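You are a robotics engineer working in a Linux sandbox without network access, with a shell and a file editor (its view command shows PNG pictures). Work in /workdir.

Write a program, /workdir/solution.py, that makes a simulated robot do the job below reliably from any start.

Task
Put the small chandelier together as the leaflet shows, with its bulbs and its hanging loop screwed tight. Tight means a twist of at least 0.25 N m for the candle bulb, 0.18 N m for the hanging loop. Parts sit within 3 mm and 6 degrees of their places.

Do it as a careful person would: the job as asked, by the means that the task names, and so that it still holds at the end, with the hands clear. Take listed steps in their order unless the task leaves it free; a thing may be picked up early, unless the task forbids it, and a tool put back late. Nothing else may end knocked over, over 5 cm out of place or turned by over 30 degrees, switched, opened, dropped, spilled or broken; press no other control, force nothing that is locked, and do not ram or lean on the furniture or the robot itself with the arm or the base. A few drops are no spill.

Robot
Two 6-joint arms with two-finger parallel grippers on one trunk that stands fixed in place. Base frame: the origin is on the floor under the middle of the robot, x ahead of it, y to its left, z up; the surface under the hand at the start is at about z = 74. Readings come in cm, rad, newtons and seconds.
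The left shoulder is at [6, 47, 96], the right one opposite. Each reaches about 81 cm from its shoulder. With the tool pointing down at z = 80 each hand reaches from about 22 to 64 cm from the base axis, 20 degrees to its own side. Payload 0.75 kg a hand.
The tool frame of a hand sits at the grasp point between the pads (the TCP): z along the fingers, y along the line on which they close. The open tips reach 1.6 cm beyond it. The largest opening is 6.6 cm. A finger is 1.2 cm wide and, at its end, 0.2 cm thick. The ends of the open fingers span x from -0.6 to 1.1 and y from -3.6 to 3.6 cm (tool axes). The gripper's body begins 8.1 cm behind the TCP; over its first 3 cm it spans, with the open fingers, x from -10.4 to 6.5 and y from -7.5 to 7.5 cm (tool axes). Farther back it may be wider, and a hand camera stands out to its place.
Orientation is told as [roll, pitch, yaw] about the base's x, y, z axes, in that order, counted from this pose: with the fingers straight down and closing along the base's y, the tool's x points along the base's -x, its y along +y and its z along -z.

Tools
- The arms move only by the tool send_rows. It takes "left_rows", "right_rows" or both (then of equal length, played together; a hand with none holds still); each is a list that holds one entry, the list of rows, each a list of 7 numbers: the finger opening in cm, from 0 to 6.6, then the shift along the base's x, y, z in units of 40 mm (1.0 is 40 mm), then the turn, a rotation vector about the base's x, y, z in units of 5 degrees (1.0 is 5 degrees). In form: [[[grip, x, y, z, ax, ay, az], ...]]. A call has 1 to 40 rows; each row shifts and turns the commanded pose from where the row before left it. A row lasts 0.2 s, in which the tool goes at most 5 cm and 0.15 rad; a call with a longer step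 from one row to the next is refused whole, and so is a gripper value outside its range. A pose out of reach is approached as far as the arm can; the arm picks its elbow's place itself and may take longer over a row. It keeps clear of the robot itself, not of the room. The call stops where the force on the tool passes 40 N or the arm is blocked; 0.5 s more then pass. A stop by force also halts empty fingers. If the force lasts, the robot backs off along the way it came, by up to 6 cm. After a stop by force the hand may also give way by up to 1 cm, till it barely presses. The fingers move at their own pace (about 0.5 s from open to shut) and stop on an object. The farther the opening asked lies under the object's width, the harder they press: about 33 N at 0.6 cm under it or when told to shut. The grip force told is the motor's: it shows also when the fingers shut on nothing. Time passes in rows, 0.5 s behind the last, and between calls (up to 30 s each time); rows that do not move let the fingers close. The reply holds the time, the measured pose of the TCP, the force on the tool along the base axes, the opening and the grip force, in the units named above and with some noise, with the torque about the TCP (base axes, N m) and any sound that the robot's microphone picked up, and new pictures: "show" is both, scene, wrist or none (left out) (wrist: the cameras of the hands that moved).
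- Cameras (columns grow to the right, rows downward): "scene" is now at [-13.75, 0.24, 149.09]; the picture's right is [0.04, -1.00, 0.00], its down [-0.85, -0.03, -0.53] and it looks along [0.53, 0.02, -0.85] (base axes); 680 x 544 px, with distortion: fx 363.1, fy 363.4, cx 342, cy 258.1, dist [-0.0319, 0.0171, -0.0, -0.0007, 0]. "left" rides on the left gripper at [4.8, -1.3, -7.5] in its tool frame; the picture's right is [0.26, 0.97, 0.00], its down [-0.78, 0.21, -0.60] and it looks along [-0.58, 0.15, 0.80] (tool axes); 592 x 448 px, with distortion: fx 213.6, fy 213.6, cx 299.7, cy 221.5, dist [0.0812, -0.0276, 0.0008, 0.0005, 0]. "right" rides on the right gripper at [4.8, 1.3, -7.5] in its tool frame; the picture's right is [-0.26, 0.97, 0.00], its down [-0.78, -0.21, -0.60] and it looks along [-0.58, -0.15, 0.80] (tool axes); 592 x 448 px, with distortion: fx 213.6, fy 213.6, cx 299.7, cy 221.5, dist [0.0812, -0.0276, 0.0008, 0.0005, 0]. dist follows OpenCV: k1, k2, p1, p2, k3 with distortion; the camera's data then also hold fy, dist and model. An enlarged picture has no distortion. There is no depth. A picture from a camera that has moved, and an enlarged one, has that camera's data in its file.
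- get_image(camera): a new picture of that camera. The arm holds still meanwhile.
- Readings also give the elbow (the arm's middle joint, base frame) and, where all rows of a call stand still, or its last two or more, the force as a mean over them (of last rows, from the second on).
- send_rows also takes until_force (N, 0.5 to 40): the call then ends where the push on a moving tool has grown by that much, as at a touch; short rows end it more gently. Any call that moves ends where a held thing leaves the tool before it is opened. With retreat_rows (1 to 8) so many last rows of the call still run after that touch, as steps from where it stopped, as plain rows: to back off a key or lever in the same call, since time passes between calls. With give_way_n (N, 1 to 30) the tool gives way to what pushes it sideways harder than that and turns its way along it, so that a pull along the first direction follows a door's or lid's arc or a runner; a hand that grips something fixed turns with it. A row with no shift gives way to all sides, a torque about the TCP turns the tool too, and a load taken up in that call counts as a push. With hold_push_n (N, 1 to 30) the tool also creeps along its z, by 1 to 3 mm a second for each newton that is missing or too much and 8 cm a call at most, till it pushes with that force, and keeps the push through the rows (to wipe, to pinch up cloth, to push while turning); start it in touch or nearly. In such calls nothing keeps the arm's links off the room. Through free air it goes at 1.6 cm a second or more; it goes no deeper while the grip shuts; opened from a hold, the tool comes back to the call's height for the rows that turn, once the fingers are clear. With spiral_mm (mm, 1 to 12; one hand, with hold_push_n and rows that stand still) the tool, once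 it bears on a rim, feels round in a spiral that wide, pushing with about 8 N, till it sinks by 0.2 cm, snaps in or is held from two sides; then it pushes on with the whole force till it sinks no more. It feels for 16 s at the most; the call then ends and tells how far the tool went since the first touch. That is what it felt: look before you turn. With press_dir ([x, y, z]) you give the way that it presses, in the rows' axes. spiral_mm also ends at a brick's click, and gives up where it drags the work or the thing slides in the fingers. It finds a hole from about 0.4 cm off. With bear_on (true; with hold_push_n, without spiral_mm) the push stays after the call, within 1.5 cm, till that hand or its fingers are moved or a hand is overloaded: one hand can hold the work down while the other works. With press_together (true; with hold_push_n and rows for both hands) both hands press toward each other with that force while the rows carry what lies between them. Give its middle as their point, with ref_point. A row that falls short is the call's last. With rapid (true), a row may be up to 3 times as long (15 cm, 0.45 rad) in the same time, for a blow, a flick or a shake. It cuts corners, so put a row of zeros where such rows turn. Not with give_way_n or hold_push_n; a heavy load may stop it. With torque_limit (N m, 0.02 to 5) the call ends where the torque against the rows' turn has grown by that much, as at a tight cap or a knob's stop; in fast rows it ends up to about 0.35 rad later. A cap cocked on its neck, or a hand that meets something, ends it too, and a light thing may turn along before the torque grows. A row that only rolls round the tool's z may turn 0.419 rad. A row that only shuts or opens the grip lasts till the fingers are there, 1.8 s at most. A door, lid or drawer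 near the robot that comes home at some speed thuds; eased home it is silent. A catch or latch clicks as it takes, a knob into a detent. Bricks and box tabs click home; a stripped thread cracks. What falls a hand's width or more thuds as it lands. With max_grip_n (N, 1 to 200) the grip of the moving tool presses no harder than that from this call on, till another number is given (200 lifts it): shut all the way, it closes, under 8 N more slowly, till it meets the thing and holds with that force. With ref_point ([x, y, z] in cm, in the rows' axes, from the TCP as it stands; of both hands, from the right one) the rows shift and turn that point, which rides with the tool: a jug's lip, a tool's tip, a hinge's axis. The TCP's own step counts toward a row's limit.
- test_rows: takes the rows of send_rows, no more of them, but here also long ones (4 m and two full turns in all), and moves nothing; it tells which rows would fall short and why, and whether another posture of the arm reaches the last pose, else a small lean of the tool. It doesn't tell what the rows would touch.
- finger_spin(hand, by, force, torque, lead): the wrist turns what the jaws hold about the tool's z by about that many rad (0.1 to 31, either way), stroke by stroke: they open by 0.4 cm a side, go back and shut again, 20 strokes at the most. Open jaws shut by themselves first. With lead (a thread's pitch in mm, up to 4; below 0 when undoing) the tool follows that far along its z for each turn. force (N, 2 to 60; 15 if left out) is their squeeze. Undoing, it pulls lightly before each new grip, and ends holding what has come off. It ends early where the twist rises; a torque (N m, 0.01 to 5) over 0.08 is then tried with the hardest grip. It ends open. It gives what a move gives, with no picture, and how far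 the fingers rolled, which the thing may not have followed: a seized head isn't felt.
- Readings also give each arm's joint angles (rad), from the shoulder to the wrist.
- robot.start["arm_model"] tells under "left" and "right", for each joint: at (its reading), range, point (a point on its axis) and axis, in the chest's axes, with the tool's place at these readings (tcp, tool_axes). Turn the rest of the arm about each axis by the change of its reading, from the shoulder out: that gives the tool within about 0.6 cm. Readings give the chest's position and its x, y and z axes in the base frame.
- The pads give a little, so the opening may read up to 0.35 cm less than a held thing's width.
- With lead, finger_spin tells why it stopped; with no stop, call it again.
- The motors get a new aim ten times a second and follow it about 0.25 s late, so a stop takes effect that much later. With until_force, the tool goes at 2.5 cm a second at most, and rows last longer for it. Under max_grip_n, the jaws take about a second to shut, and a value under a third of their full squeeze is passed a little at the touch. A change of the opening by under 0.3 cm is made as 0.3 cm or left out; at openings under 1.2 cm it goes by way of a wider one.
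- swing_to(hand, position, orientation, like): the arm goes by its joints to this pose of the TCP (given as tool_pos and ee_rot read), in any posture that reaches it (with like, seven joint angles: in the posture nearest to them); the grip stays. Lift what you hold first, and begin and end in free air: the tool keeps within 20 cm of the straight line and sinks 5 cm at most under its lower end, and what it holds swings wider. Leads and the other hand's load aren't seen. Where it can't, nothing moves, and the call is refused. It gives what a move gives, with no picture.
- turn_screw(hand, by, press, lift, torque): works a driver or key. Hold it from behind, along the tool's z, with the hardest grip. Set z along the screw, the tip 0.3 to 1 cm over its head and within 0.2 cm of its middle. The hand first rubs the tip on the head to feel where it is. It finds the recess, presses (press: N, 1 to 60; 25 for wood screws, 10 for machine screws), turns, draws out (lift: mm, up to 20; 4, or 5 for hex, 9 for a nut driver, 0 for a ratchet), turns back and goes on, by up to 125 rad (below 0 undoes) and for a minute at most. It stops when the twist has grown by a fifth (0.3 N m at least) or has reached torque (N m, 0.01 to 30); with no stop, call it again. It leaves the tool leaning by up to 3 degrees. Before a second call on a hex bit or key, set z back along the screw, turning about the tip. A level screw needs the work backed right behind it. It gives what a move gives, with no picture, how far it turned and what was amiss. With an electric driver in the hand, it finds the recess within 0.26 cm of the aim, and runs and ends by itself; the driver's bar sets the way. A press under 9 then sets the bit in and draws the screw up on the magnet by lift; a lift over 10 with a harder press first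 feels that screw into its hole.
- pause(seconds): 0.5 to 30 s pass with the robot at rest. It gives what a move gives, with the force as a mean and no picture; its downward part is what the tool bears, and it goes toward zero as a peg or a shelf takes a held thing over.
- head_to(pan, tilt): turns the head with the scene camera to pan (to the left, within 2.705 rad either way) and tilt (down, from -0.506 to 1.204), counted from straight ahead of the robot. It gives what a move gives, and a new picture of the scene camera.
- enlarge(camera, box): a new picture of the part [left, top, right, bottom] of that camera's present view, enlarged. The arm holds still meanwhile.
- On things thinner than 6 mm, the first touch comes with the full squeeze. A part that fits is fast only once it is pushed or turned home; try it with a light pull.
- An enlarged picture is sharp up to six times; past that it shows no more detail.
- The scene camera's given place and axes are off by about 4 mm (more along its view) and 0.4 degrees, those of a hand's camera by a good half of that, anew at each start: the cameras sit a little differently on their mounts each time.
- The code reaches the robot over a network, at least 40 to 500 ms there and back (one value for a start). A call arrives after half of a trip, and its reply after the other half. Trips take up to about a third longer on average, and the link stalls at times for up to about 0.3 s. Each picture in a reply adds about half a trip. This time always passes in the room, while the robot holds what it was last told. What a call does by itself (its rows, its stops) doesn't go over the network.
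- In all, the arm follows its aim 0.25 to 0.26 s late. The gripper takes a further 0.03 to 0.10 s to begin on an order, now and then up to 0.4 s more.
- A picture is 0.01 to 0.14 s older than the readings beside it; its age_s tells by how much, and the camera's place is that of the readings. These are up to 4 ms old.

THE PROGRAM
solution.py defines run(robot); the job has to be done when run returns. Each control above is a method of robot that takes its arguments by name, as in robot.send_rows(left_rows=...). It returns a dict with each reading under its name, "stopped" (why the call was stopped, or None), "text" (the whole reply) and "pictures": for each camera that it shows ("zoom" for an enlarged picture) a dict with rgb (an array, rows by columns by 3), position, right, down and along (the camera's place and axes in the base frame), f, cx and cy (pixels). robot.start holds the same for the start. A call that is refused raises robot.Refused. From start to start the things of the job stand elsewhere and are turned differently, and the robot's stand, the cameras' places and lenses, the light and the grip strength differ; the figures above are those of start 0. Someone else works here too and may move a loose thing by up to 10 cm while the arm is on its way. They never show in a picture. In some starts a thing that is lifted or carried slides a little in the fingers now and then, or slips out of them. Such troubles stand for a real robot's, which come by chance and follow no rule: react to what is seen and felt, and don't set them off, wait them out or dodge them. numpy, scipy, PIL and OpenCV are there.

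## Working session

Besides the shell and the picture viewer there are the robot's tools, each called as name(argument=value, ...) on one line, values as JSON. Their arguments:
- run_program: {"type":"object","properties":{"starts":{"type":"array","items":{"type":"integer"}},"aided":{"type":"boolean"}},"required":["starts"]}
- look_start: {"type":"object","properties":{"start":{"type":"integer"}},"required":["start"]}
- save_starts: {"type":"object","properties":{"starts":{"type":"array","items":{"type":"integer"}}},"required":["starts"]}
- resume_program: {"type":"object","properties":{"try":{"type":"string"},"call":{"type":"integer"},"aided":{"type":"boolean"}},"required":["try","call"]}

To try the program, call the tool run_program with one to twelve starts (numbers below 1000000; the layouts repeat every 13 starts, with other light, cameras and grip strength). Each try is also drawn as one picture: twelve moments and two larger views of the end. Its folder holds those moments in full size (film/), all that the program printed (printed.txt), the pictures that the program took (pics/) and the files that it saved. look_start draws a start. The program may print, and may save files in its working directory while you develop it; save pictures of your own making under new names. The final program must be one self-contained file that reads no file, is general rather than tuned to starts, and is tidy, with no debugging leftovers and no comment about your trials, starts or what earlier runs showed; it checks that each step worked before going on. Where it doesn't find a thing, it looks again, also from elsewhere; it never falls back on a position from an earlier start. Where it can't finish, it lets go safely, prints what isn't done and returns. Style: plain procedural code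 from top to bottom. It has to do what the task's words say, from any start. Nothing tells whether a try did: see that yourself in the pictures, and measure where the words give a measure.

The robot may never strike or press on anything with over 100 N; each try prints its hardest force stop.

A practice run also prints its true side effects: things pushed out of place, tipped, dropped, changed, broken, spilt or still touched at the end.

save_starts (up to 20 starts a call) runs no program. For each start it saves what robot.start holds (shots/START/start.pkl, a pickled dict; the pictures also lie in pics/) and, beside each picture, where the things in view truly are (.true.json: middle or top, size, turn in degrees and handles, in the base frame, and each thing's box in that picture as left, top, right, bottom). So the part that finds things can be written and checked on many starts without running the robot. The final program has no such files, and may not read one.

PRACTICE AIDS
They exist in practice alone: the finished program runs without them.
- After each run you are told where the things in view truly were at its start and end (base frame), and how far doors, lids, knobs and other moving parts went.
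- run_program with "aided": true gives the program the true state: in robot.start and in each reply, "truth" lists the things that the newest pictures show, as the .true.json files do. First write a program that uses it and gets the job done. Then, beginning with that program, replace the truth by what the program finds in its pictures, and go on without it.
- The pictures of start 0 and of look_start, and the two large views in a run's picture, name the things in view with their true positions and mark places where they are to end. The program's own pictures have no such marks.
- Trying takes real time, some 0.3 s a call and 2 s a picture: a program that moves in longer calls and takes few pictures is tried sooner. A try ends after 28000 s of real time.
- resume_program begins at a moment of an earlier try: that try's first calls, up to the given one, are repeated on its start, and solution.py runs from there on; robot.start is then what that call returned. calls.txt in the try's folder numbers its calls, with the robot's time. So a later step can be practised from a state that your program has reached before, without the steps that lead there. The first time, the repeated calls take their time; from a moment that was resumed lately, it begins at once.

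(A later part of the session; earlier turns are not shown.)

```bash
cd /workdir && cat src/i_move.py
```

```text
# ---------------------------------------------------------------- moving a hand

def checked(reply):
    if reply["stopped"]:
        raise Trouble(reply["stopped"])


def travel(arm, T, pace=3.5):
    """Take the tool to T by a clear way."""
    arm["drift"] = np.zeros(6)
    goal = joints_to(arm, T)
    way = route(arm, arm["q"], goal, max(arm["width"], arm["grip"]), surroundings(arm), load_of(arm))
    if way is None or not within_range(goal, -0.08):
        raise Trouble("found no clear way for the %s arm" % arm["hand"])
    checked(drive(arm, way, pace))


def glide(arm, T, pace=1.2, free=True):
    """Move the tool straight to T."""
    step = gap(arm["T"], T)
    count = int(norm(step[:3]) / 1.5 + norm(step[3:]) / 0.15) + 1
    way = np.array([joints_to(arm, arm["T"] @ nudge(step * k / count)) for k in range(count + 1)])
    if np.abs(np.diff(way, axis=0)).max() > 1.2:
        raise Trouble("the %s wrist would flip" % arm["hand"])
    checked(drive(arm, way[1:], pace, free))


def creep(arm, T):
    """One cautious step of feedback toward T; a joint that has to turn back first takes up most of its play."""
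    miss, (low, high) = joints_to(arm, T) - arm["q"], lag_band(arm, arm["q"])
    way, middle, play = np.sign(miss), (low + high) / 2, np.maximum(high - low, FRICTION) / 2
    lag = joints_for(arm["hand"], arm["aim"]) - arm["q"]
    ahead = middle + way * (np.maximum(way * (lag - middle), 0.55 * play) + np.maximum(np.abs(miss), 0.08 * play))
    checked(send(arm, [chain(arm["hand"], arm["q"] + np.where(np.abs(miss) * LEVERS > 0.025, ahead, lag))[0]]))


def settle(arm, T, tolerance, pace=0.5):
    """Glide to T and creep on until the tool is within the tolerance."""
    glide(arm, T, pace)
    for _ in range(6):
        if norm((arm["T"] - T)[:3, 3] * [1, 1, 0.5]) < tolerance:
            break
        creep(arm, T)
    trace("settled", None, _, (arm["T"] - T)[:3, 3]) if _ > 3 else 0


def pressing(arm):
    """By how many cm the aim lies lower than it would need to for sinking freely."""
    low, high = lag_band(arm, arm["q"])
    slack = np.clip(joints_for(arm["hand"], arm["aim"]) - arm["q"], np.minimum(low, high), high)
    return (chain(arm["hand"], arm["q"] + slack)[0] - arm["aim"])[2, 3]


def park(arm):
    goal = joints_for(arm["hand"], PARKED[arm["hand"]])
    if travel_length(arm["q"], goal) > 6:
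        travel(arm, pose_at(arm, goal), 4.5)
        swing(arm, arm["aim"])


def set_grip(arm, width, force=200):
    arm["grip"] = width
    send(arm, [arm["aim"]], max_grip_n=force)


def relax(arm):
    """Take back the aim until the hand presses on nothing."""
    send(arm, [chain(arm["hand"], arm["q"] + lag_band(arm, arm["q"]).mean(0))[0]])


def roll(arm, angle, step, sink=0.0, **options):
    """Turn the last joint alone, by step rad a row, and sink along the tool's axis meanwhile."""
    count, axis, before = int(abs(angle) / step) + 1, arm["aim"][:3, 2], arm["q"][5]
    row = np.r_[arm["grip"], axis * sink / 4 / count, axis * angle / (5 * DEG) / count].tolist()
    reply = call("send_rows", **{arm["hand"] + "_rows": [[row] * count]}, **options)
    arm["aim"] = arm["aim"] @ pose((0, 0, sink), rz(angle))
    if reply["stopped"]:
        arm["aim"] = chain(arm["hand"], arm["q"])[0]
    return reply


def twist_on(arm):
    """The torque against turning the tool forward."""
    return -arm["torque"] @ arm["aim"][:3, 2]


# ---------------------------------------------------------------- keeping track of things

def reparent(thing, parent):
    thing.update(T=(pose() if parent is None else inverse(where(parent))) @ where(thing), parent=parent, level=False)


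def forget(thing):
    THINGS[:] = [other for other in THINGS if other is not thing]


def is_seen(thing, share=0.55):
    return thing["sighted"] >= 15 and thing["found"] >= share * thing["sighted"]


def observe(arm, views, loose):
    """Locate the hand and the loose things in the views, and learn from it about the arm."""
    arm["drift"] = np.zeros(6)
    arm["T"], arm["spread"] = pose_at(arm, arm["q"]), spread(0.25, 0.6)
    free = [arm] + loose + [view["eye"] for view in views[1:]]
    priors = [n["T"] for n in free]
    fixed = [thing for thing in landmarks() if not among(arm, lineage(thing))]
    search(arm, views[:1], fixed, everything(), 1000)
    for thing in loose:
        search(thing, views, family_of(thing), everything(), 1500)
    fit(free, views, landmarks(), everything(), priors, (5, 3, 2))
    for thing, prior in zip(loose, priors[1:]):
        if not is_seen(thing, 0.75):
            scatter = np.random.default_rng(0).normal(size=(7, 6)) * np.linspace(0, 1.5, 7)[:, None]
            refit(thing, views, [prior @ nudge(thing["spread"] @ d) for d in scatter])
            fit(free, views, landmarks(), everything(), priors, (3, 2))
    counts, seen = [dict(found=thing["found"], sighted=thing["sighted"]) for thing in landmarks()], arm["T"]
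    if all(q is None or travel_length(q, arm["q"]) > 10 for q, _, _ in arm["sightings"]):
        add_sighting(arm, arm["q"], views[0], fixed, everything())
        learn_errors(arm)
    model = pose_at(arm, arm["q"])
    arm["T"], arm["drift"] = seen, np.r_[seen[:3, 3] - model[:3, 3], turn_vector(seen[:3, :3] @ model[:3, :3].T)]
    for thing, count in zip(landmarks(), counts):
        thing.update(count)
        if thing["parent"] is None and thing["sighted"] > 30 and not is_seen(thing, 0.25) and not among(thing, loose):
            thing["doubts"] = thing.get("doubts", 0) + 1
            STATE["stale"] |= thing["doubts"] < 3
            trace("DOUBT", None, thing["kind"], middle_of(thing), count)
    trace("obs", views, *[x for n, P in zip([arm] + loose, priors) for x in (n.get("kind", "")[:2], gap(P, n["T"]))], ["%d/%d" % (t["found"], t["sighted"]) for t in loose])


def play_in_jaws(thing, scale=1.0):
    """The uncertainty of a pinched part's pose: it slides and tips between the pads."""
    pinch = inverse(thing["T"]) @ pose((0, 0, 0.5))
    R, p = pinch[:3, :3], pinch[:3, 3]
    return np.block([[R, np.cross(p, R.T).T], [0 * R, R]]) @ spread([0.3, 0.1, 0.3], [3, 6, 3]) * scale


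def look_at_load(arm, thing, also=()):
    """Locate the held part in the jaws, searching widely if it has slid. Tells whether it was seen."""
    views, before = [hand_view(arm), close_view(middle_of(thing))], thing["T"]
    thing["spread"] = play_in_jaws(thing)
    observe(arm, views, [thing, *also])
    if not is_seen(thing, 0.7):
        thing["spread"] = play_in_jaws(thing, 2.5)
        tips = [turned(angle * DEG) for turned in (ry, rz) for angle in (-60, -40, -20, 0, 20, 40, 60)]
        refit(thing, views, [pose((0, 0, 0.5), R) @ pose((0, 0, -0.5)) @ before for R in tips])
        thing["spread"] = play_in_jaws(thing)
        observe(arm, views, [thing, *also])
    if not is_seen(thing):
        thing["T"] = before
    return is_seen(thing)


def resting(kind, T):
    """The pose in which a part comes to rest when it is let go on the table at T."""
    near = min(RESTS[kind] + TUMBLED[kind], key=lambda U: abs(np.arccos(0.9999 * U[2, 2]) - np.arccos(0.9999 * T[2, 2])))
    axis = 0 if abs(near[2, 2]) > 0.99 else 2
    near = pose(R=rz(heading(T[:3, axis]) - heading(near[:3, axis]))) @ near
    return shifted(near, (apply(T, MIDDLES[kind] * axis / 2) - apply(near, MIDDLES[kind] * axis / 2)) * [1, 1, 0])


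def stand_at(frame, T, wide):
    frame.update(on_table("frame", pose((T[0, 3], T[1, 3], TABLE), rz(heading(T[:3, 0]))), wide))


def locate_frame(frame, view):
    """Follow the frame, with all that is on it, to where the view shows it."""
    others = [n for n in everything() if not among(frame, lineage(n))]
    refit(frame, [view], [found["T"] @ A for found in find(view, "frame", 1, others) for A in ARMS])
    stand_at(frame, frame["T"], 0.15)


def missing_kinds():
    return [kind for kind, count in COUNTS.items() if len(things_of(kind)) < count]


def find_missing(view):
    for kind in missing_kinds():
        THINGS.extend(find(view, kind, COUNTS[kind] - len(things_of(kind)), everything(), tumbled=True))


def refresh():
    """With the arms parked, find again whatever is not where it was thought to be; if need be, from the hands."""
    view = overview()
    for frame in things_of("frame"):
        locate_frame(frame, view)
    unsure = [thing for thing in landmarks() if thing["kind"] != "frame" and (thing["parent"] is None or thing.get("shaky"))]
    fit([], [view], unsure, everything(), reaches=(2,))
    for thing in unsure:
        if thing["sighted"] >= 15 and not is_seen(thing):
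            before = thing["T"]
            thing["spread"] = spread(0.15, 2)
            fit([thing], [view], [thing], everything(), reaches=(4, 2))
            thing["T"] = before
            if not is_seen(thing):
                trace("lost", None, thing["kind"], middle_of(thing), thing["found"], thing["sighted"])
                forget(thing)
    find_missing(view)
    trace("refreshed", [view], missing_kinds())
    for hand, arm in ARM.items():
        for q in SURVEY_JOINTS * [-SIDE[hand], 1, 1, -SIDE[hand], 1, -SIDE[hand]]:
            if missing_kinds():
                travel(arm, pose_at(arm, q))
                view = hand_view(arm)
                observe(arm, [view], [])
                find_missing(view)
        park(arm)
    STATE["stale"] = False


# ---------------------------------------------------------------- handling the parts

def approach(arm, thing, grasp, loose):
    """Bring the open jaws round a thing, after a look from close by that it is still there."""
    park(ARM[OTHER[arm["hand"]]])
    planned, arm["grip"] = where(thing) @ grasp, opening_for(thing["kind"], grasp)
    travel(arm, stand_off(planned))
    observe(arm, [hand_view(arm)], loose)
    if not is_seen(thing, 0.75):
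        views = [hand_view(arm), close_view(planned[:3, 3])]
        if thing["kind"] in THREADS and thing["parent"] is None and where(thing)[2, 2] < 0.5:
            settle_pose(thing, views)
        observe(arm, views, loose)
    moved = gap(planned, where(thing) @ grasp)
    if STATE["stale"] or not is_seen(thing) or norm(moved[:3]) > 1.2 or norm(moved[3:]) > 20 * DEG:
        raise Trouble("the %s or a thing near it is not where it was" % thing["kind"])
    settle(arm, stand_off(where(thing) @ grasp, 3.4 if thing["kind"] == "shade" else 2.2), 0.18, pace=1.0)
    settle(arm, where(thing) @ grasp, 0.12)


def pinch(arm, thing, grasp):
    """Shut the jaws and check that they hold the thing."""
    kind = thing["kind"]
    set_grip(arm, 0, SQUEEZE.get(kind, 200))
    trace("pinched", None, kind, arm["width"], gap(where(thing) @ grasp, arm["T"]))
    if not PINCH[kind][2] - 0.9 < arm["width"] < opening_for(kind, grasp) - 0.4:
        set_grip(arm, opening_for(kind, grasp))
        raise Trouble("the jaws missed the " + kind)


def let_go(arm, thing, opening):
    """Open the jaws without a jerk and raise the hand."""
    relax(arm)
    if thing["parent"] is arm:
        reparent(thing, None)
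    set_grip(arm, opening)
    glide(arm, stand_off(arm["T"], 0.8), 0.4)
    glide(arm, stand_off(arm["T"], STAND_OFF - 0.8))


def true_hold(arm, thing, place, there):
    """The grasp as it truly is, spun to suit the place; None where the part lies too badly in the jaws for it."""
    grasp = inverse(thing["T"])
    M = there[:3, :3] @ grasp[:3, :3].T
    spun = pose(R=rz(np.arctan2(M[1, 0] - M[0, 1], M[0, 0] + M[1, 1]))) @ grasp
    off, tool = gap(there, spun), place["T"] @ spun
    reached = all(within_range(joints_to(arm, shifted(tool, h * UP)), -0.02) for h in (0, place.get("rise", LIFT)))
    if reached and norm(off[:3]) < 0.6 and norm(off[3:]) < 5 * DEG:
        return spun
    hold = best_hold(arm, thing["kind"], place["T"], grasp, surroundings(arm), place.get("rise", LIFT))
    return hold[1] if hold else None


def set_down(arm, thing, place, there):
    kind = thing["kind"]
    travel(arm, shifted(place["T"] @ there, (LIFT + 0.5) * UP))
    hold = true_hold(arm, thing, place, there) if look_at_load(arm, thing) else None
    if STATE["stale"]:
        raise Trouble("something has been moved")
    tool = place["T"] @ (there if hold is None else hold)
    tool = shifted(tool, (TABLE - apply(tool @ thing["T"], SKINS[kind])[:, 2].min()) * UP)
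    if norm(gap(arm["T"], tool)[3:]) > 15 * DEG:
        travel(arm, shifted(tool, LIFT * UP))
    glide(arm, shifted(tool, 0.6 * UP), 0.6)
    glide(arm, shifted(tool, -0.15 * UP), 0.3, free=False)
    let_go(arm, thing, min(OPEN, max(arm["width"], PINCH[kind][2]) + 1.3))
    thing.update(on_table(kind, resting(kind, thing["T"]), 0.7), rise=LIFT)
    views = [hand_view(arm), close_view(middle_of(thing))]
    observe(arm, views, [thing])
    if kind in THREADS and not is_seen(thing, 0.8) and thing["T"][2, 2] < 0.5:
        settle_pose(thing, views)
        observe(arm, views, [thing])
    if not is_seen(thing, 0.65):
        raise Trouble("the %s did not stay where it was set down" % kind)


def off_slot(thing, slot):
    """How far a part's foot is from its place, along the frame's axes, and by how much it leans."""
    D = inverse(things_of("frame")[0]["T"] @ slot["T"]) @ where(thing)
    return D[:3, 3], np.arccos(min(D[2, 2], 1))


def mount(arm, thing, place, there):
    """Thread the held part onto its peg, lower it, let go and check that it sits."""
    frame, slot, kind = things_of("frame")[0], place["slot"], thing["kind"]
    if kind == "loop":
        there = there @ pose(R=rz(0.1 - ROLL_END - joints_to(arm, place["T"] @ there)[5]))
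    travel(arm, shifted(place["T"] @ there, place["rise"] * UP))

    def above(height):
        return frame["T"] @ slot["T"] @ pose((0, 0, height)) @ there

    def look():
        stand_at(frame, frame["T"], 0.15)
        hold = true_hold(arm, thing, place, there) if look_at_load(arm, thing, [frame]) and is_seen(frame, 0.5) else None
        if hold is None:
            raise Trouble("the %s cannot be lined up with its place" % kind)
        return hold

    there = look()
    if norm(gap(arm["T"], above(0))[3:]) > 15 * DEG:
        travel(arm, above(place["rise"]))
        there = look()
    settle(arm, above(slot["clear"] + 0.7), 0.2)
    if slot["clear"] > slot["entry"]:
        glide(arm, above(slot["entry"] + 0.7), 0.6, free=False)
    for _ in range(4):
        there = look()
        if enter(arm, thing, slot, above):
            break
        glide(arm, above(slot["entry"] + 1.2), 0.5, free=False)
        glide(arm, above(slot["entry"] + 0.7), 0.5)
    else:
        raise Trouble("the %s does not go on" % kind)
    glide(arm, above(-0.15), 0.5, free=False)
    for _ in range(8):
        if pressing(arm) > 0.35:
            break
        creep(arm, above(off_slot(thing, slot)[0][2] - 0.2))
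    trace("down", None, _, *off_slot(thing, slot), pressing(arm))
    if kind == "loop":
        thing.update(slot=slot, shaky=True)
        return turn_in(arm, thing, slot)
    let_go(arm, thing, opening_for(kind, there))
    offset = off_slot(thing, slot)[0]
    thing.update(spread=spread([0.15, 0.15, 0.3 + abs(offset[2])], [3, 3, 0.1]), rise=place["rise"])
    observe(arm, [hand_view(arm), close_view(middle_of(thing))], [thing, frame])
    offset, lean = off_slot(thing, slot)
    trace("RESULT", None, kind, offset, lean / DEG)
    if not is_seen(thing, 0.5) or norm(offset) > 0.33 or lean > (12 if kind == "bulb" else 5) * DEG:
        raise Trouble("the %s does not sit in its place" % kind)
    reparent(thing, frame)
    thing.update(slot=slot, shaky=kind == "bulb")


def enter(arm, thing, slot, above):
    """Creep down onto the peg, feeling round in small circles once the part bears on it. Tells whether it went on."""
    borne = 0
    for _ in range(40):
        offset = off_slot(thing, slot)[0]
        trace("  in", None, _, offset - slot["entry"] * UP, pressing(arm)) if borne or offset[2] < slot["entry"] - 0.28 else 0
        if offset[2] < slot["entry"] - 0.28:
            return True
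        borne += pressing(arm) > 0.5
        if borne > 16:
            break
        aside = 0.018 * borne * rz(0.7 * borne)[:, 0]
        lined_up = norm(offset[:2]) < 0.07 or offset[2] > slot["entry"] + 0.35
        down = 0.0 if pressing(arm) > 0.9 else 0.15 if lined_up or offset[2] < slot["entry"] else 0.04
        creep(arm, shifted(above(offset[2] - down), aside))
    return False


def carry(move):
    thing, arm, grasp, place = move["thing"], move["arm"], move["grasp"], move["place"]
    trace("CARRY", None, thing["kind"], arm["hand"], middle_of(thing), "->", place["T"][:3, 3], "lean", np.arctan2(grasp[2, 0], -grasp[2, 2]) / DEG, grasp[2, 1])
    approach(arm, thing, grasp, [thing])
    pinch(arm, thing, grasp)
    reparent(thing, arm)
    thing["T"] = shifted(thing["T"], -apply(thing["T"], (0, 0, PINCH[thing["kind"]][0])) * [0, 1, 0])
    glide(arm, shifted(arm["T"], thing.get("rise", LIFT) * UP), 0.8)
    (mount if "slot" in place else set_down)(arm, thing, place, move["there"])


def drag(move):
    """Draw the frame along by a socket."""
    frame, arm, tools = move["thing"], move["arm"], move["tools"]
    trace("DRAG", None, arm["hand"], tools[0][:3, 3], tools[-1][:3, 3], flat(move["place"]["T"]))
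    approach(arm, frame, move["grasp"], [frame])
    pinch(arm, frame, move["grasp"])
    lag = arm["lag"]
    try:
        for A, B in zip(tools, tools[1:] + tools[-1:]):
            count = int(norm(gap(A, B)[:3]) / 1.6) + 1
            for k in range(1, count + 1):
                glide(arm, A @ nudge(gap(A, B) * k / count), 0.6)
    finally:
        arm["lag"] = lag
    stand_at(frame, move["place"]["T"], 0.7)
    let_go(arm, frame, opening_for("frame", move["grasp"]))
    observe(arm, [hand_view(arm), close_view(middle_of(frame), 22)], [frame])
    stand_at(frame, frame["T"], 0.15)
    if not is_seen(frame, 0.6):
        raise Trouble("the frame did not follow")


# ---------------------------------------------------------------- screwing

ROLL_END, SCREW_OPENING = 2.8, 4.8


def from_above(arm, thing, slot):
    """The tool's pose round a part on its thread, rolled as far back as the wrist and the loop's ring allow."""
    T = things_of("frame")[0]["T"] @ slot["T"]
    D = inverse(T) @ where(thing)
    tool = T @ pose((0, 0, D[2, 3]), rz(heading(D[:3, 0]))) @ grasp_pose(thing["kind"], 0)
    back = joints_to(arm, tool)[5] + ROLL_END
    return tool @ pose(R=rz(-back + (back % np.pi if thing["kind"] == "loop" else 0)))


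def stroke(arm, thread, idle):
    """Turn the pinched part on as far as the wrist goes or until it is tight. Gives the twist that it then bears."""
    wanted = thread["twist"] + 0.08
    while arm["q"][5] < ROLL_END - 0.1 and arm["width"] > 1.5:
        twist = twist_on(arm) - idle
        if twist > wanted:
            break
        angle = min(ROLL_END - arm["q"][5], 3.1 if twist < 0.12 else 0.05)
        roll(arm, angle, 0.08, thread["pitch"] * angle / (2 * np.pi), torque_limit=wanted)
        trace("  rolled", None, arm["q"][5], twist_on(arm) - idle, arm["width"], arm["T"][:3, 3])
    return twist_on(arm) - idle


def turn_in(arm, thing, slot):
    """Screw a part in stroke by stroke, beginning with the jaws round it, until it is down and tight."""
    frame, kind = things_of("frame")[0], thing["kind"]
    thread, idle = THREADS[kind], 0.05
    for _ in range(18):
        if thing["parent"] is not arm:
            pinch(arm, thing, inverse(where(thing)) @ arm["T"])
        before, start = inverse(frame["T"] @ slot["T"]) @ where(thing), arm["q"][5]
        twist = stroke(arm, thread, idle)
        turned = arm["q"][5] - start
        depth = min(-before[2, 3] + thread["pitch"] * turned / (2 * np.pi), thread["length"])
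        thing.update(parent=frame, T=slot["T"] @ pose((0, 0, -depth), rz(heading(before[:3, 0]) - turned)),
                     spread=spread([0.03, 0.03, 0.2], [1, 1, 15 if kind == "loop" else 0.1]))
        relax(arm)
        set_grip(arm, SCREW_OPENING)
        stand_at(frame, frame["T"], 0.3)
        observe(arm, [hand_view(arm), close_view(middle_of(thing), 12)], [frame, thing])
        depth = -off_slot(thing, slot)[0][2]
        trace("STROKE", None, kind, turned, depth, twist)
        if not is_seen(thing, 0.5):
            raise Trouble("the %s has come off its thread" % kind)
        if twist > thread["twist"] + 0.04 and depth > thread["length"] - 0.25:
            slot["tight"], thing["shaky"] = True, False
            return glide(arm, stand_off(arm["T"]))
        tool = from_above(arm, thing, slot)
        roll(arm, joints_to(arm, tool)[5] - arm["q"][5] - 0.05, 0.4)
        settle(arm, tool, 0.08)
    raise Trouble("the %s does not get tight" % kind)


def screw_home(slot):
    frame, thing = things_of("frame")[0], part_in(slot)
    arm = min(ARM.values(), key=lambda arm: norm(middle_of(thing) - shoulder(arm["hand"])))
    thing["spread"] = spread([0.05, 0.05, 0.2], [3, 3, 10 if thing["kind"] == "loop" else 0.1])
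    approach(arm, thing, inverse(where(thing)) @ from_above(arm, thing, slot), [frame])
    turn_in(arm, thing, slot)
```

```bash
cd /workdir && cat src/b_shapes.py src/g_plan.py
```

```text
# ---------------------------------------------------------------- shapes of the parts (cm)

def lathe(profile, colour, T=None, drawn=True):
    """A turned solid; its (radius, height) outline runs counterclockwise."""
    a = np.array(profile, float)
    b = np.roll(a, -1, 0)
    normal = unit(np.c_[b[:, 1] - a[:, 1], a[:, 0] - b[:, 0]])
    middle = np.array([0, 0, (a[:, 1].min() + a[:, 1].max()) / 2])
    return dict(a=a, b=b, normal=normal, T=pose() if T is None else T, colour=colour, drawn=drawn,
                middle=middle, radius=np.hypot(a[:, 0], a[:, 1] - middle[2]).max())


def convex(corners, colour, T=None, drawn=True):
    """A convex solid with flat faces."""
    corners = np.array(corners, float)
    hull = ConvexHull(corners)
    edges = []
    for i, neighbours in enumerate(hull.neighbors):
        for j in neighbours[neighbours > i]:
            if hull.equations[i, :3] @ hull.equations[j, :3] < 0.9999:
                ends = np.intersect1d(hull.simplices[i], hull.simplices[j])
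                edges.append([*corners[ends], hull.equations[i, :3], hull.equations[j, :3]])
    middle = (corners.min(0) + corners.max(0)) / 2
    return dict(planes=np.unique(hull.equations.round(6), axis=0), edges=np.array(edges), corners=corners,
                T=pose() if T is None else T, colour=colour, drawn=drawn,
                middle=middle, radius=norm(corners - middle).max())


def box(xs, ys, zs, colour, T=None, drawn=True):
    return convex([(x, y, z) for x in xs for y in ys for z in zs], colour, T, drawn)


def tube(inner, outer, low, high, colour, T=None, drawn=True):
    return lathe([(inner, low), (outer, low), (outer, high), (inner, high)], colour, T, drawn)


ARM_LENGTH, SEAT, SOCKET_TOP, ROD_TOP = 11.78, 4.56, 8.0, 15.8
ARMS = [pose(R=rz(k * 120 * DEG)) for k in range(3)]
SOCKETS = [A @ pose((ARM_LENGTH, 0, 0)) for A in ARMS]
RING = np.arange(16) * np.pi / 8
SHAPES = {
    "frame": [lathe([(0, 0), (2.95, 0), (3.21, .11), (3.32, .37), (3.32, 4.13), (3.21, 4.39), (2.95, SEAT), (0, SEAT)], "black"),
              lathe([(0, 4.2), (.391, 4.2), (.391, 15.65), (.294, ROD_TOP), (0, ROD_TOP)], "metal")]
    + [box((2.8, ARM_LENGTH), (-.563, .563), (1.28, 3.27), "black", A) for A in ARMS]
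    + [box((-1.03, 1.03), (-1.03, 1.03), (0, 4.35), "black", S) for S in SOCKETS]
    + [tube(0, 1.68, 4.25, SEAT, "black", S) for S in SOCKETS]
    + [tube(.624, .957, SEAT, SOCKET_TOP, "white", S) for S in SOCKETS],
    "sleeve": [tube(.44, 1.391, 0, 8, "metal")],
    "collar": [lathe([(.442, 0), (2.384, 0), (2.384, 1.19), (1.3, 1.8), (.442, 2)], "black")],
    "loop": [lathe([(.427, 0), (1.187, 0), (1.187, 1.7), (1.15, 1.78), (1.07, 1.82), (0, 1.82), (0, 1.4), (.427, 1.4)], "black"),
             lathe(np.c_[1.397 + .322 * np.cos(RING), .322 * np.sin(RING)], "black", pose((0, 0, 3.31), rx(np.pi / 2)))],
    "cup": [lathe([(1, 0), (2.78, 0), (2.78, 1.64), (2.584, 1.64), (2.584, .24), (1, .24)], "black")],
    "bulb": [lathe([(0, 0), (.4, 0), (.554, .2), (.554, 1.32), (0, 1.32)], "metal"),
             lathe([(0, 1.32), (.848, 1.32), (1.065, 2.54), (1.645, 3.7), (1.645, 4.97), (.907, 6.94), (.25, 7.88), (0, 8)], "white")],
    "shade": [lathe([(2.01, 0), (2.33, 0), (2.41, 1.65), (2.825, 4.07), (3.01, 9.8), (2.68, 9.8), (2.5, 4.07), (2.09, 1.65)], "white")],
    "block": [box((-9, 9), (-2.39, 2.39), (0, 2.14), "wood")]
    + [tube(0, .69, 2, 2.141, "brown", pose((x, 0, 0))) for x in (-6, 0, 6)],
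    "leaflet": [convex([(x, y, z) for x, z in ((0, 0), (0, .5), (13.4, 26.5), (14.4, 26), (1, 0)) for y in (-21, 21)], "white")],
}
COUNTS = {"leaflet": 1, "frame": 1, "block": 1, "shade": 3, "collar": 1, "cup": 3, "bulb": 3, "loop": 1, "sleeve": 1}


def rest(height, tilt, roll=0.0):
    return pose((0, 0, TABLE + height), ry(tilt * DEG) @ rz(roll * DEG))


RESTS = {kind: [rest(0, 0)] for kind in SHAPES}
RESTS["bulb"] = [rest(.47, 73.9), rest(1.66, 90.3)]
RESTS["loop"] = [rest(1.61, 106, 90)]
TUMBLED = {"cup": [rest(1.64, 180), rest(2.78, 90)], "collar": [rest(2, 180), rest(2.23, 151)], "sleeve": [rest(1.39, 90)],
           "shade": [rest(2.68, 88.2), rest(9.8, 180)], "loop": [rest(0, 0)], "bulb": [rest(3.28, 110.5)]}


def skin(shape, step):
    """Points spread over a shape's surface, about step cm apart."""
    found = []
    for s in shape:
        if "planes" in s:
            points = [s["corners"]]
            for a, b, c in s["corners"][ConvexHull(s["corners"]).simplices]:
                n = int(max(norm(b - a), norm(c - a), norm(c - b)) / step) + 1
                u, v = np.array([(i, j) for i in range(n + 1) for j in range(n + 1 - i)]).T / n
                points.append(a + np.outer(u, b - a) + np.outer(v, c - a))
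        else:
            rings = np.vstack([np.linspace(a, b, int(norm(b - a) / step) + 1, endpoint=False) for a, b in zip(s["a"], s["b"])])
            points = [np.c_[r * np.cos(t), r * np.sin(t), z + 0 * t] for r, z in rings
                      for t in [np.linspace(0, 2 * np.pi, int(2 * np.pi * r / step) + 3, endpoint=False)]]
        found.append(apply(s["T"], np.vstack(points)))
    found = np.vstack(found)
    return found[np.sort(np.unique(np.round(found / (0.7 * step)), axis=0, return_index=True)[1])]


SKINS = {kind: skin(shape, 1.5 if kind == "leaflet" else 0.6) for kind, shape in SHAPES.items()}
MIDDLES = {kind: np.array([0, 0, points[:, 2].max() / 2]) for kind, points in SKINS.items()}

OPEN = 6.6
FINGER_TIP = ([(x, y, 1.6) for x in (-.17, .824) for y in (0, .165)]
              + [(x, y, -3) for x in (-1.79, 1.73) for y in (.45, 2.22)])
FINGER_ROOT = [(x, y, z) for y, z, xs in ((.36, -2.2, (-1.55, 1.62)), (1.95, -2.2, (-1.55, 1.62)), (3.8, -3.6, (-2, 1.9)),
                                          (3.8, -8, (-2.1, 2.1)), (.9, -8, (-2.1, 2.1)), (.55, -4.8, (-2.1, 2.15))) for x in xs]
FINGERS = {side: [convex(np.array(FINGER_TIP) * [1, side, 1], "black"),
                  convex(np.array(FINGER_ROOT) * [1, side, 1], "black", drawn=False)] for side in (1, -1)}
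PALM = [convex([(x * a, y * b, z) for x, y in ((3.5, 1.8), (2.2, 7.5)) for a in (1, -1) for b in (1, -1)
                for z in (-8, -10.2)], "black", drawn=False),
        convex([(x, y, z) for x, z in ((-10.2, -9.4), (-6, -11.3), (-11.4, -11.9), (-7.3, -14), (-3, -13), (-3, -11))
                for y in (-2.4, 2.4)], "black", drawn=False),
        convex([(3.7 * np.cos(a), 3.7 * np.sin(a), z) for a in RING[::2] for z in (-10, -22)], "black", drawn=False)]
LENS = {hand: box((4, 6.5), (-.2 * SIDE[hand], -2.7 * SIDE[hand]), (-9.2, -6.8), "black", drawn=False) for hand in HANDS}
FOREARM_SHAPE = box((-3, 3), (-5.5, 5.5), (-2, 30), "black", drawn=False)


# ---------------------------------------------------------------- clear ways and grasps

ROOM = np.array([(x, y, z) for x, z in ((17.5, 83), (17.5, 80), (17.5, 77), (15, 83), (12, 83), (9, 83)) for y in np.arange(-60, 61, 1.5)]
                + [(x, 67, z) for x in range(10, 95, 3) for z in range(76, 125, 3)], float)
ARM_MARGINS = np.array([0, 0.1, 0, 0.1, 0.7, 0.7, 0.7, 0.4, 1.5])
PINCH = {"frame": (6.7, 0.7, 1.91), "sleeve": (6.3, 0.4, 2.78), "collar": (0.85, 1.0, 4.77), "loop": (1.0, 0.95, 2.37),
         "cup": (1.1, 0.9, 5.56), "bulb": (4.33, 0.5, 3.29), "shade": (8.2, 0.4, 5.95)}
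LEANS = (0, 20, -20, 32, -32, 41, -41, -48, 55, -55, 64, -64, 75, -75, 90, -90, 106, -106, 120, -120, 133, -133, 140, -140)
STAND_OFF, LIFT = 5.5, 2.5


def surroundings(arm, skip=()):
    """Points on all that an arm must keep clear of."""
    points = [apply(where(t), SKINS[t["kind"]]) for t in THINGS if not any(among(n, [arm, *skip]) for n in lineage(t))]
    return cKDTree(np.vstack(points + [ROOM]))


def load_of(arm):
    """Points, in the tool's axes, on what the hand holds."""
    held = [apply(inverse(arm["T"]) @ where(t), SKINS[t["kind"]]) for t in THINGS if among(arm, lineage(t))]
    return np.vstack(held + [np.zeros((0, 3))])


def distances(shape, points):
    """How far each convex solid of a shape is from the nearest point, up to a few cm."""
    found = []
    for s in shape:
        near = points[norm(points - apply(s["T"], s["middle"])) < s["radius"] + 3.5]
        found.append((apply(inverse(s["T"]), near) @ s["planes"][:, :3].T + s["planes"][:, 3]).max(1).min(initial=9.0))
    return np.array(found)


def clearance(arm, q, width, world, load=()):
    """The room to spare round the hand, the forearm and the load at joint angles q."""
    T, shape = pose_at(arm, q), arm_shape(arm["hand"], q, width)
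    points = apply(inverse(T), world.data)
    points = points[(points[:, 2] < 5) & ((points[:, 2] < -12) | (points[:, 0] ** 2 + points[:, 1] ** 2 < 220))]
    above = np.array([apply(T @ s["T"], s["corners"])[:, 2].min() - TABLE for s in shape])
    spare = (np.minimum(distances(shape, points), np.where(ARM_MARGINS, above, 0.2 + 5 * above)) - ARM_MARGINS).min()
    if len(load):
        load = apply(T, load[::1 + len(load) // 400])
        spare = min(spare, world.query(load, distance_upper_bound=3)[0].min() - 0.3, load[:, 2].min() - TABLE + 0.5)
    return spare


def travel_length(a, b):
    return np.sqrt((((a - b) * LEVERS) ** 2).sum(-1))


def raised(arm, q, height, back=0.0):
    """Joint angles for the tool so much higher, drawn toward the shoulder as far as its reach demands."""
    T, inward = pose_at(arm, q), -rz(q[0])[:, 0]
    tries = (joints_to(arm, shifted(T, height * UP + more * inward)) for more in back + np.arange(0, 16, 1.0))
    return next((q for q in tries if within_range(q)), None)


def route(arm, start, goal, width, world, load, wanted=1.6):
    """The shortest clear way between two sets of joint angles, by raised stops; None where there is none."""
    stops = [raised(arm, q, height, back) for q in (start, goal, (start + goal) / 2)
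             for height in (0.5, 3, 7, 12, 17, 23) for back in (0, 7, 16)]
    stops = np.array([start, goal] + [q for q in stops if q is not None])
    ends = np.array([clearance(arm, q, width, world, load) for q in (start, goal)])

    def is_clear(a, b):
        steps = np.linspace(a, b, int(travel_length(a, b) / 1.8) + 2)
        return all(clearance(arm, q, width, world, load) >= min(wanted, *(ends - 0.3 + 0.12 * travel_length(stops[:2], q)))
                   for q in steps[np.argsort(np.arange(len(steps)) % 5, kind="stable")])

    costs, cleared = travel_length(stops[:, None], stops[None]) + 6, set()
    for _ in range(400):
        before, way = dijkstra(costs, indices=0, return_predecessors=True)[1], [1]
        if before[1] < 0:
            break
        while way[0]:
            way.insert(0, before[way[0]])
        for i, j in zip(way, way[1:]):
            if (i, j) not in cleared and not is_clear(stops[i], stops[j]):
                costs[i, j] = 0
                if j != 1 and not is_clear(stops[j], stops[j]):
                    costs[:, j] = 0
                break
            cleared.add((i, j))
        else:
            return stops[way[1:]]
    return route(arm, start, goal, width, world, load, wanted - 0.8) if wanted > 0.5 else None


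def grasp_pose(kind, lean, skew=0, higher=0.0, shallower=0.0):
    """The tool's pose in a part's axes: the jaws across its axis, the fingers leaning away from it."""
    height, depth, _ = PINCH[kind]
    return (pose((0, 0, height + higher), rx(skew * DEG) @ ry(np.pi + lean * DEG))
            @ pose((-0.15 * abs(np.sign(lean)), 0, shallower - depth)))


def opening_for(kind, grasp):
    return min(OPEN, PINCH[kind][2] + 1.3 + 3.5 * abs(grasp[2, 1]))


def stand_off(tool, height=STAND_OFF):
    """The pose from which the open jaws come down round a part."""
    return shifted(tool, height * unit(UP - tool[:3, 1] * tool[2, 1]))


def comfort(q):
    """A penalty for a nearly straight elbow or wrist and for joints near their ends."""
    return -np.maximum(0, 1 - np.minimum(q - JOINT_LOW, JOINT_HIGH - q) / [0.2, 0.2, 0.45, 0.8, 0.45, 0.4]) ** 2 @ [.5, .5, .5, .5, .8, .5]


def best_hold(arm, kind, T, grasp, world, rise=LIFT, spins=None):
    """The best spin of a grasp for a part at T, with room to lift it by rise and to raise the open hand.

    Gives a rating of up to 1 and the spun grasp, or None.
    """
    options, opening = [], opening_for(kind, grasp)
    level = heading(T[2, :2]) if abs(T[2, 2]) < 0.99 else -heading(T[:3, 0])
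    for spin in level / DEG + np.arange(0, 360, 12) if spins is None else spins:
        spun = pose(R=rz(spin * DEG)) @ grasp
        tool, joints = T @ spun, []
        for U in (tool, shifted(tool, rise * UP), stand_off(tool)):
            joints.append(joints_to(arm, U) if tool[2, 2] < -0.1 and abs(tool[2, 1]) < 0.57 else JOINT_LOW)
            if not within_range(joints[-1], 0.03):
                break
        else:
            ease = 1 + min(comfort(q) for q in joints) - 0.5 * (1 + tool[2, 2]) - 1.5 * abs(tool[2, 1]) - abs(grasp[2, 1])
            options.append((ease + 0.1 * min(0, tool[2, 0]), spun, joints))
    best = None
    for ease, spun, joints in sorted(options, key=lambda option: -option[0]):
        if best and ease <= best[0]:
            break
        spare = 1.2
        for q in joints:
            spare = min(spare, clearance(arm, q, opening, world)) if spare > 0.1 else spare
        if spare > 0.1 and (not best or ease - (1.2 - spare) ** 2 > best[0]):
            best = (ease - (1.2 - spare) ** 2, spun)
    return best


def best_pick(arm, thing, grasp, world):
    T = where(thing)
    across_ring = (0, 180) if thing["kind"] == "loop" and T[2, 2] > 0.95 and grasp[2, 2] < -0.9 else None
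    return best_hold(arm, thing["kind"], T, grasp, world, thing.get("rise", LIFT), across_ring)


def best_put(arm, kind, place, grasp, world):
    """As best_hold, for setting a part at a place. The loop goes on from above, and rights itself on the table."""
    if kind == "loop" and place["T"][2, 2] > 0.95:
        lean = np.arctan2(grasp[2, 0], -grasp[2, 2]) / DEG
        if abs(lean) > (1 if "slot" in place else 65):
            return None
        grasp = grasp_pose(kind, np.clip(np.round(lean), -46, 40))
    return best_hold(arm, kind, place["T"], grasp, world, place.get("rise", LIFT))


def free_places(thing, avoid=()):
    """Resting poses for a part at open spots: some for each arm and some between them."""
    kind = thing["kind"]
    spots = np.array([(x, y) for x in range(26, 69, 2) for y in range(-52, 53, 2)], float)
    taken = [apply(where(t), SKINS[t["kind"]])[:, :2] for t in THINGS if t is not thing]
    size = norm(SKINS[kind] - MIDDLES[kind]).max() if kind in ("bulb", "loop") else PINCH[kind][2] / 2
    room = cKDTree(np.vstack(taken + list(avoid))).query(spots)[0] - size
    spots, room = spots[room > 2.5], np.minimum(room[room > 2.5], 9)
    reaches = np.array([norm(spots - shoulder(hand)[:2]) for hand in HANDS])
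    detour, chosen = 0.03 * norm(spots - middle_of(thing)[:2]), []
    for own, other in (reaches, reaches[::-1]):
        for awkward in (0.3 * np.maximum(np.abs(own - 42) - 6, 0), np.maximum(own - 53, 0) + 0.7 * np.maximum(other - 62, 0)):
            fresh = (spot for spot in spots[np.argsort(awkward + detour - room)] if all(norm(spot - s) > 6 for s in chosen))
            for _, spot in zip(range(2), fresh):
                chosen.append(spot)
    rests = RESTS[kind][:1] + [T for T in TUMBLED[kind] if T[2, 2] > 0.95 or (abs(T[2, 2]) < 0.1 and where(thing)[2, 2] < 0.5)]
    rests = [pose(R=rz(a)) @ T for T in rests for a in ([0] if T[2, 2] > 0.95 else np.arange(8) * np.pi / 4)]
    return [dict(T=shifted(T, np.r_[spot - apply(T, MIDDLES[kind])[:2], 0])) for spot in chosen for T in rests]


def plan_carry(thing, goals, stops, skip, holds=None):
    """The first carry of the cheapest chain of carries that takes a part to one of the goals, by way of the stops.

    The things in skip are taken to be out of the way. Gives None where there is no such chain.
    """
    kind, places = thing["kind"], [dict(T=where(thing)), *goals, *stops]
    worlds = {hand: surroundings(ARM[hand], [thing, *skip]) for hand in HANDS}
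    holds = holds or [(hand, grasp_pose(kind, lean)) for hand in HANDS for lean in LEANS]
    count, tilts = len(places), np.arccos([0.9999 * place["T"][2, 2] for place in places])[:, None] / DEG
    likely = np.abs(tilts - np.arccos([-0.9999 * grasp[2, 2] for _, grasp in holds]) / DEG) < np.where(tilts < 20, 82, 54)
    likely &= np.array([[norm((place["T"][:3, 3] - shoulder(hand))[:2]) < 80 for hand, _ in holds] for place in places])
    costs, rated = np.zeros((count + len(holds),) * 2), {}
    costs[:count, count:], costs[count:, :count] = 1.2 * likely, 1.2 * likely.T
    while goals:
        total, before = dijkstra(costs, indices=0, return_predecessors=True)
        way = [1 + int(np.argmin(total[1:1 + len(goals)]))]
        if total[way[0]] > 12:
            return None
        while way[0]:
            way.insert(0, int(before[way[0]]))
        fresh = [link for link in zip(way, way[1:]) if link not in rated]
        if not fresh:
            grasp, place, there = rated[0, way[1]][1], places[way[2]], rated[way[1], way[2]][1]
            return dict(thing=thing, arm=ARM[holds[way[1] - count][0]], cost=total[way[-1]], grasp=grasp, place=place,
                        there=there, tools=[where(thing) @ grasp, place["T"] @ there])
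        i, j = fresh[0] if fresh[0][0] == 0 else fresh[-1]
        (hand, grasp), place = holds[max(i, j) - count], places[min(i, j)]
        if min(i, j) == 0:
            hold = best_pick(ARM[hand], thing, grasp, worlds[hand])
        elif i > j:
            hold = best_put(ARM[hand], kind, place, grasp, worlds[hand])
        else:
            hold = best_hold(ARM[hand], kind, place["T"], grasp, worlds[hand])
        rated[i, j], costs[i, j] = hold, 2.2 - hold[0] if hold else 0
    return None


def plan_rough(thing, goals, skip):
    """As plan_carry, for a part that can only be had askew, off its middle or by the very tips."""
    rng, rated, kind, T = np.random.default_rng(0), [], thing["kind"], where(thing)
    widest = [150, 62 if kind == "bulb" else 15 if abs(T[2, 2]) > 0.85 else 35, 0.25 * PINCH[kind][0], 0.6]
    for hand, arm in ARM.items():
        world = surroundings(arm, [t for t in skip if t is not thing])
        for lean, skew, higher, shallower in rng.uniform([-1, -1, -1, 0], 1, (2500, 4)) * widest:
            grasp = grasp_pose(kind, lean, skew, higher, shallower)
            hold = best_hold(arm, kind, T, grasp, world, 0) if norm(T[:3, 3] - shoulder(hand)) < 86 else None
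            if hold:
                rated.append((hold[0] - 0.5 * abs(higher) - 0.6 * shallower, hand, grasp))
    holds = [entry[1:] for entry in sorted(rated, key=lambda entry: -entry[0])[:4]]
    return plan_carry(thing, goals, (), skip, holds) if holds else None


# ---------------------------------------------------------------- where the frame has to stand

TRAIL = 20.7
FOOTPRINT = np.unique(np.round(SKINS["frame"][:, :2] * 1.5) / 1.5 @ [1, 1j])


def flat(T):
    return T[0, 3] + 1j * T[1, 3], heading(T[:3, 0])


def trailed(hub, yaw, k, goal):
    """Where the frame stands (a complex number and an angle) after its socket k was drawn straight to a goal."""
    bearing = yaw + k * 120 * DEG
    move = goal - hub - ARM_LENGTH * np.exp(1j * bearing)
    bearing = np.angle(move) - 2 * np.arctan(np.tan(wrap(np.angle(move) - bearing) / 2) * np.exp(-np.abs(move) / TRAIL))
    return goal - ARM_LENGTH * np.exp(1j * bearing), bearing - k * 120 * DEG


def socket_at(hub, yaw, k):
    return hub + ARM_LENGTH * np.exp(1j * (yaw + k * 120 * DEG))


def reaches_to(spot):
    return np.abs([spot - shoulder(hand)[:2] @ [1, 1j] for hand in HANDS])


def out_of_reach(hub, yaw):
    """By how many cm a stand of the frame misses that one arm or the other gets at each screw from above."""
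    screws = [hub] + [socket_at(hub, yaw, k) for k in range(3)]
    return np.max([np.maximum(np.abs(reaches_to(spot).min(0) - 42) - 12, 23 - spot.real) for spot in screws], 0)


def ways_to_stand(frame, free_sockets):
    """Ways of one or two drags (socket, goal) to a stand within reach, with the ground they need and the parts on it."""
    rng, count = np.random.default_rng(0), 300000
    stands, sockets, goals, costs = [flat(frame["T"])], rng.choice(free_sockets, (2, count)), [], 0
    for k, used in zip(sockets, (np.arange(count) % 3 > 0, True)):
        hub, yaw = stands[-1]
        move = used * (7 * rng.normal(size=(count, 2)) @ [1, 1j] + (34 - hub) * rng.random(count))
        goals.append(socket_at(hub, yaw, k) + move)
        reach = np.maximum(reaches_to(goals[-1]), reaches_to(goals[-1] - move)).min(0)
        pushed = -(move / np.exp(1j * (yaw + k * 120 * DEG))).real
        costs += used * (1 + 0.03 * np.abs(move) + 0.15 * np.maximum(pushed - 3, 0) + 0.06 * np.maximum(reach - 55, 0)
                         + 9 * ((reach > 73) | (goals[-1].real < 22.5)))
        stands.append(trailed(hub, yaw, k, goals[-1]))
    costs += 3 * np.maximum(out_of_reach(*stands[-1]), 0) + 0.15 * np.maximum(out_of_reach(*stands[-1]), -2) + 0.08 * np.abs(stands[-1][0].imag)
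    others = [thing for thing in THINGS if not among(frame, lineage(thing))]
    grounds = [apply(where(thing), SKINS[thing["kind"]][::3])[:, :2] for thing in others]
    ways = {}
    for i in np.r_[np.argsort(costs)[:60], rng.permutation(np.flatnonzero(costs < costs.min() + 2.5))[:340]]:
        passed, drags = stands[:1], [(k[i], goal[i]) for k, goal in zip(sockets, goals)][int(i % 3 == 0):]
        for k, goal in drags:
            passed += zip(*trailed(*passed[-1], k, np.linspace(socket_at(*passed[-1], k), goal, 16)[1:]))
        hub, yaw = passed[-1]
        swept = np.concatenate([h + FOOTPRINT[::2] * np.exp(1j * a) for h, a in passed[1:]] + [hub + 7 * np.exp(1j * RING)])
        swept = np.c_[swept.real, swept.imag]
        tree = cKDTree(swept)
        in_way = [t for t, ground in zip(others, grounds) if tree.query(ground, distance_upper_bound=2)[0].min() < 1.6]
        way = (costs[i] + sum(1 if t["kind"] in PINCH else 20 for t in in_way), drags[0], swept, in_way)
        sort = (drags[0][0], np.round(drags[0][1] / 8))
        ways[sort] = min(way, ways.get(sort, way), key=lambda entry: entry[0])
    return [way[1:] for way in sorted(ways.values(), key=lambda entry: entry[0]) if way[0] < 20]


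def plan_drag(frame, k, goal, skip):
    """The arm and the tool's poses for drawing a socket to a goal; None where no hand has room and reach for it."""
    start, rated = flat(frame["T"]), []
    spots = np.linspace(socket_at(*start, k), goal, 5)
    along = unit(np.array([(goal - spots[0]).real, (goal - spots[0]).imag]))
    stands = [pose((hub.real, hub.imag, TABLE), rz(yaw)) for hub, yaw in zip(*trailed(*start, k, spots))]
    own = np.vstack([apply(inverse(frame["T"]) @ where(t), SKINS[t["kind"]]) for t in THINGS if among(frame, lineage(t))])
    own = own[(norm(own[:, :2] - SOCKETS[k][:2, 3]) > 1.2) | (own[:, 2] < SEAT)]
    for arm in ARM.values():
        still = surroundings(arm, [frame, *skip]).data
        worlds = [cKDTree(np.vstack([still, apply(T, own)])) for T in stands]
        for lean in (0, 30, -30, 45, -45, 58, -58):
            tools, ratings = [], []
            for T, world in zip(stands, worlds):
                T = pose((T @ SOCKETS[k])[:3, 3])
                spins = heading(tools[-1][:3, 1]) / DEG - 90 + np.array([0, -9, 9, -18, 18]) if tools else None
                hold = best_hold(arm, "frame", T, grasp_pose("frame", lean), world, 0, spins)
                if hold is None:
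                    break
                tools.append(T @ hold[1])
                ratings.append(hold[0] + 0.3 * abs(tools[-1][:2, 1] @ along))
            else:
                rated.append(dict(thing=frame, arm=arm, cost=-min(ratings), grasp=inverse(frame["T"]) @ tools[0], tools=tools,
                                  place=dict(T=stands[-1])))
    return min(rated, key=lambda move: move["cost"], default=None)
```

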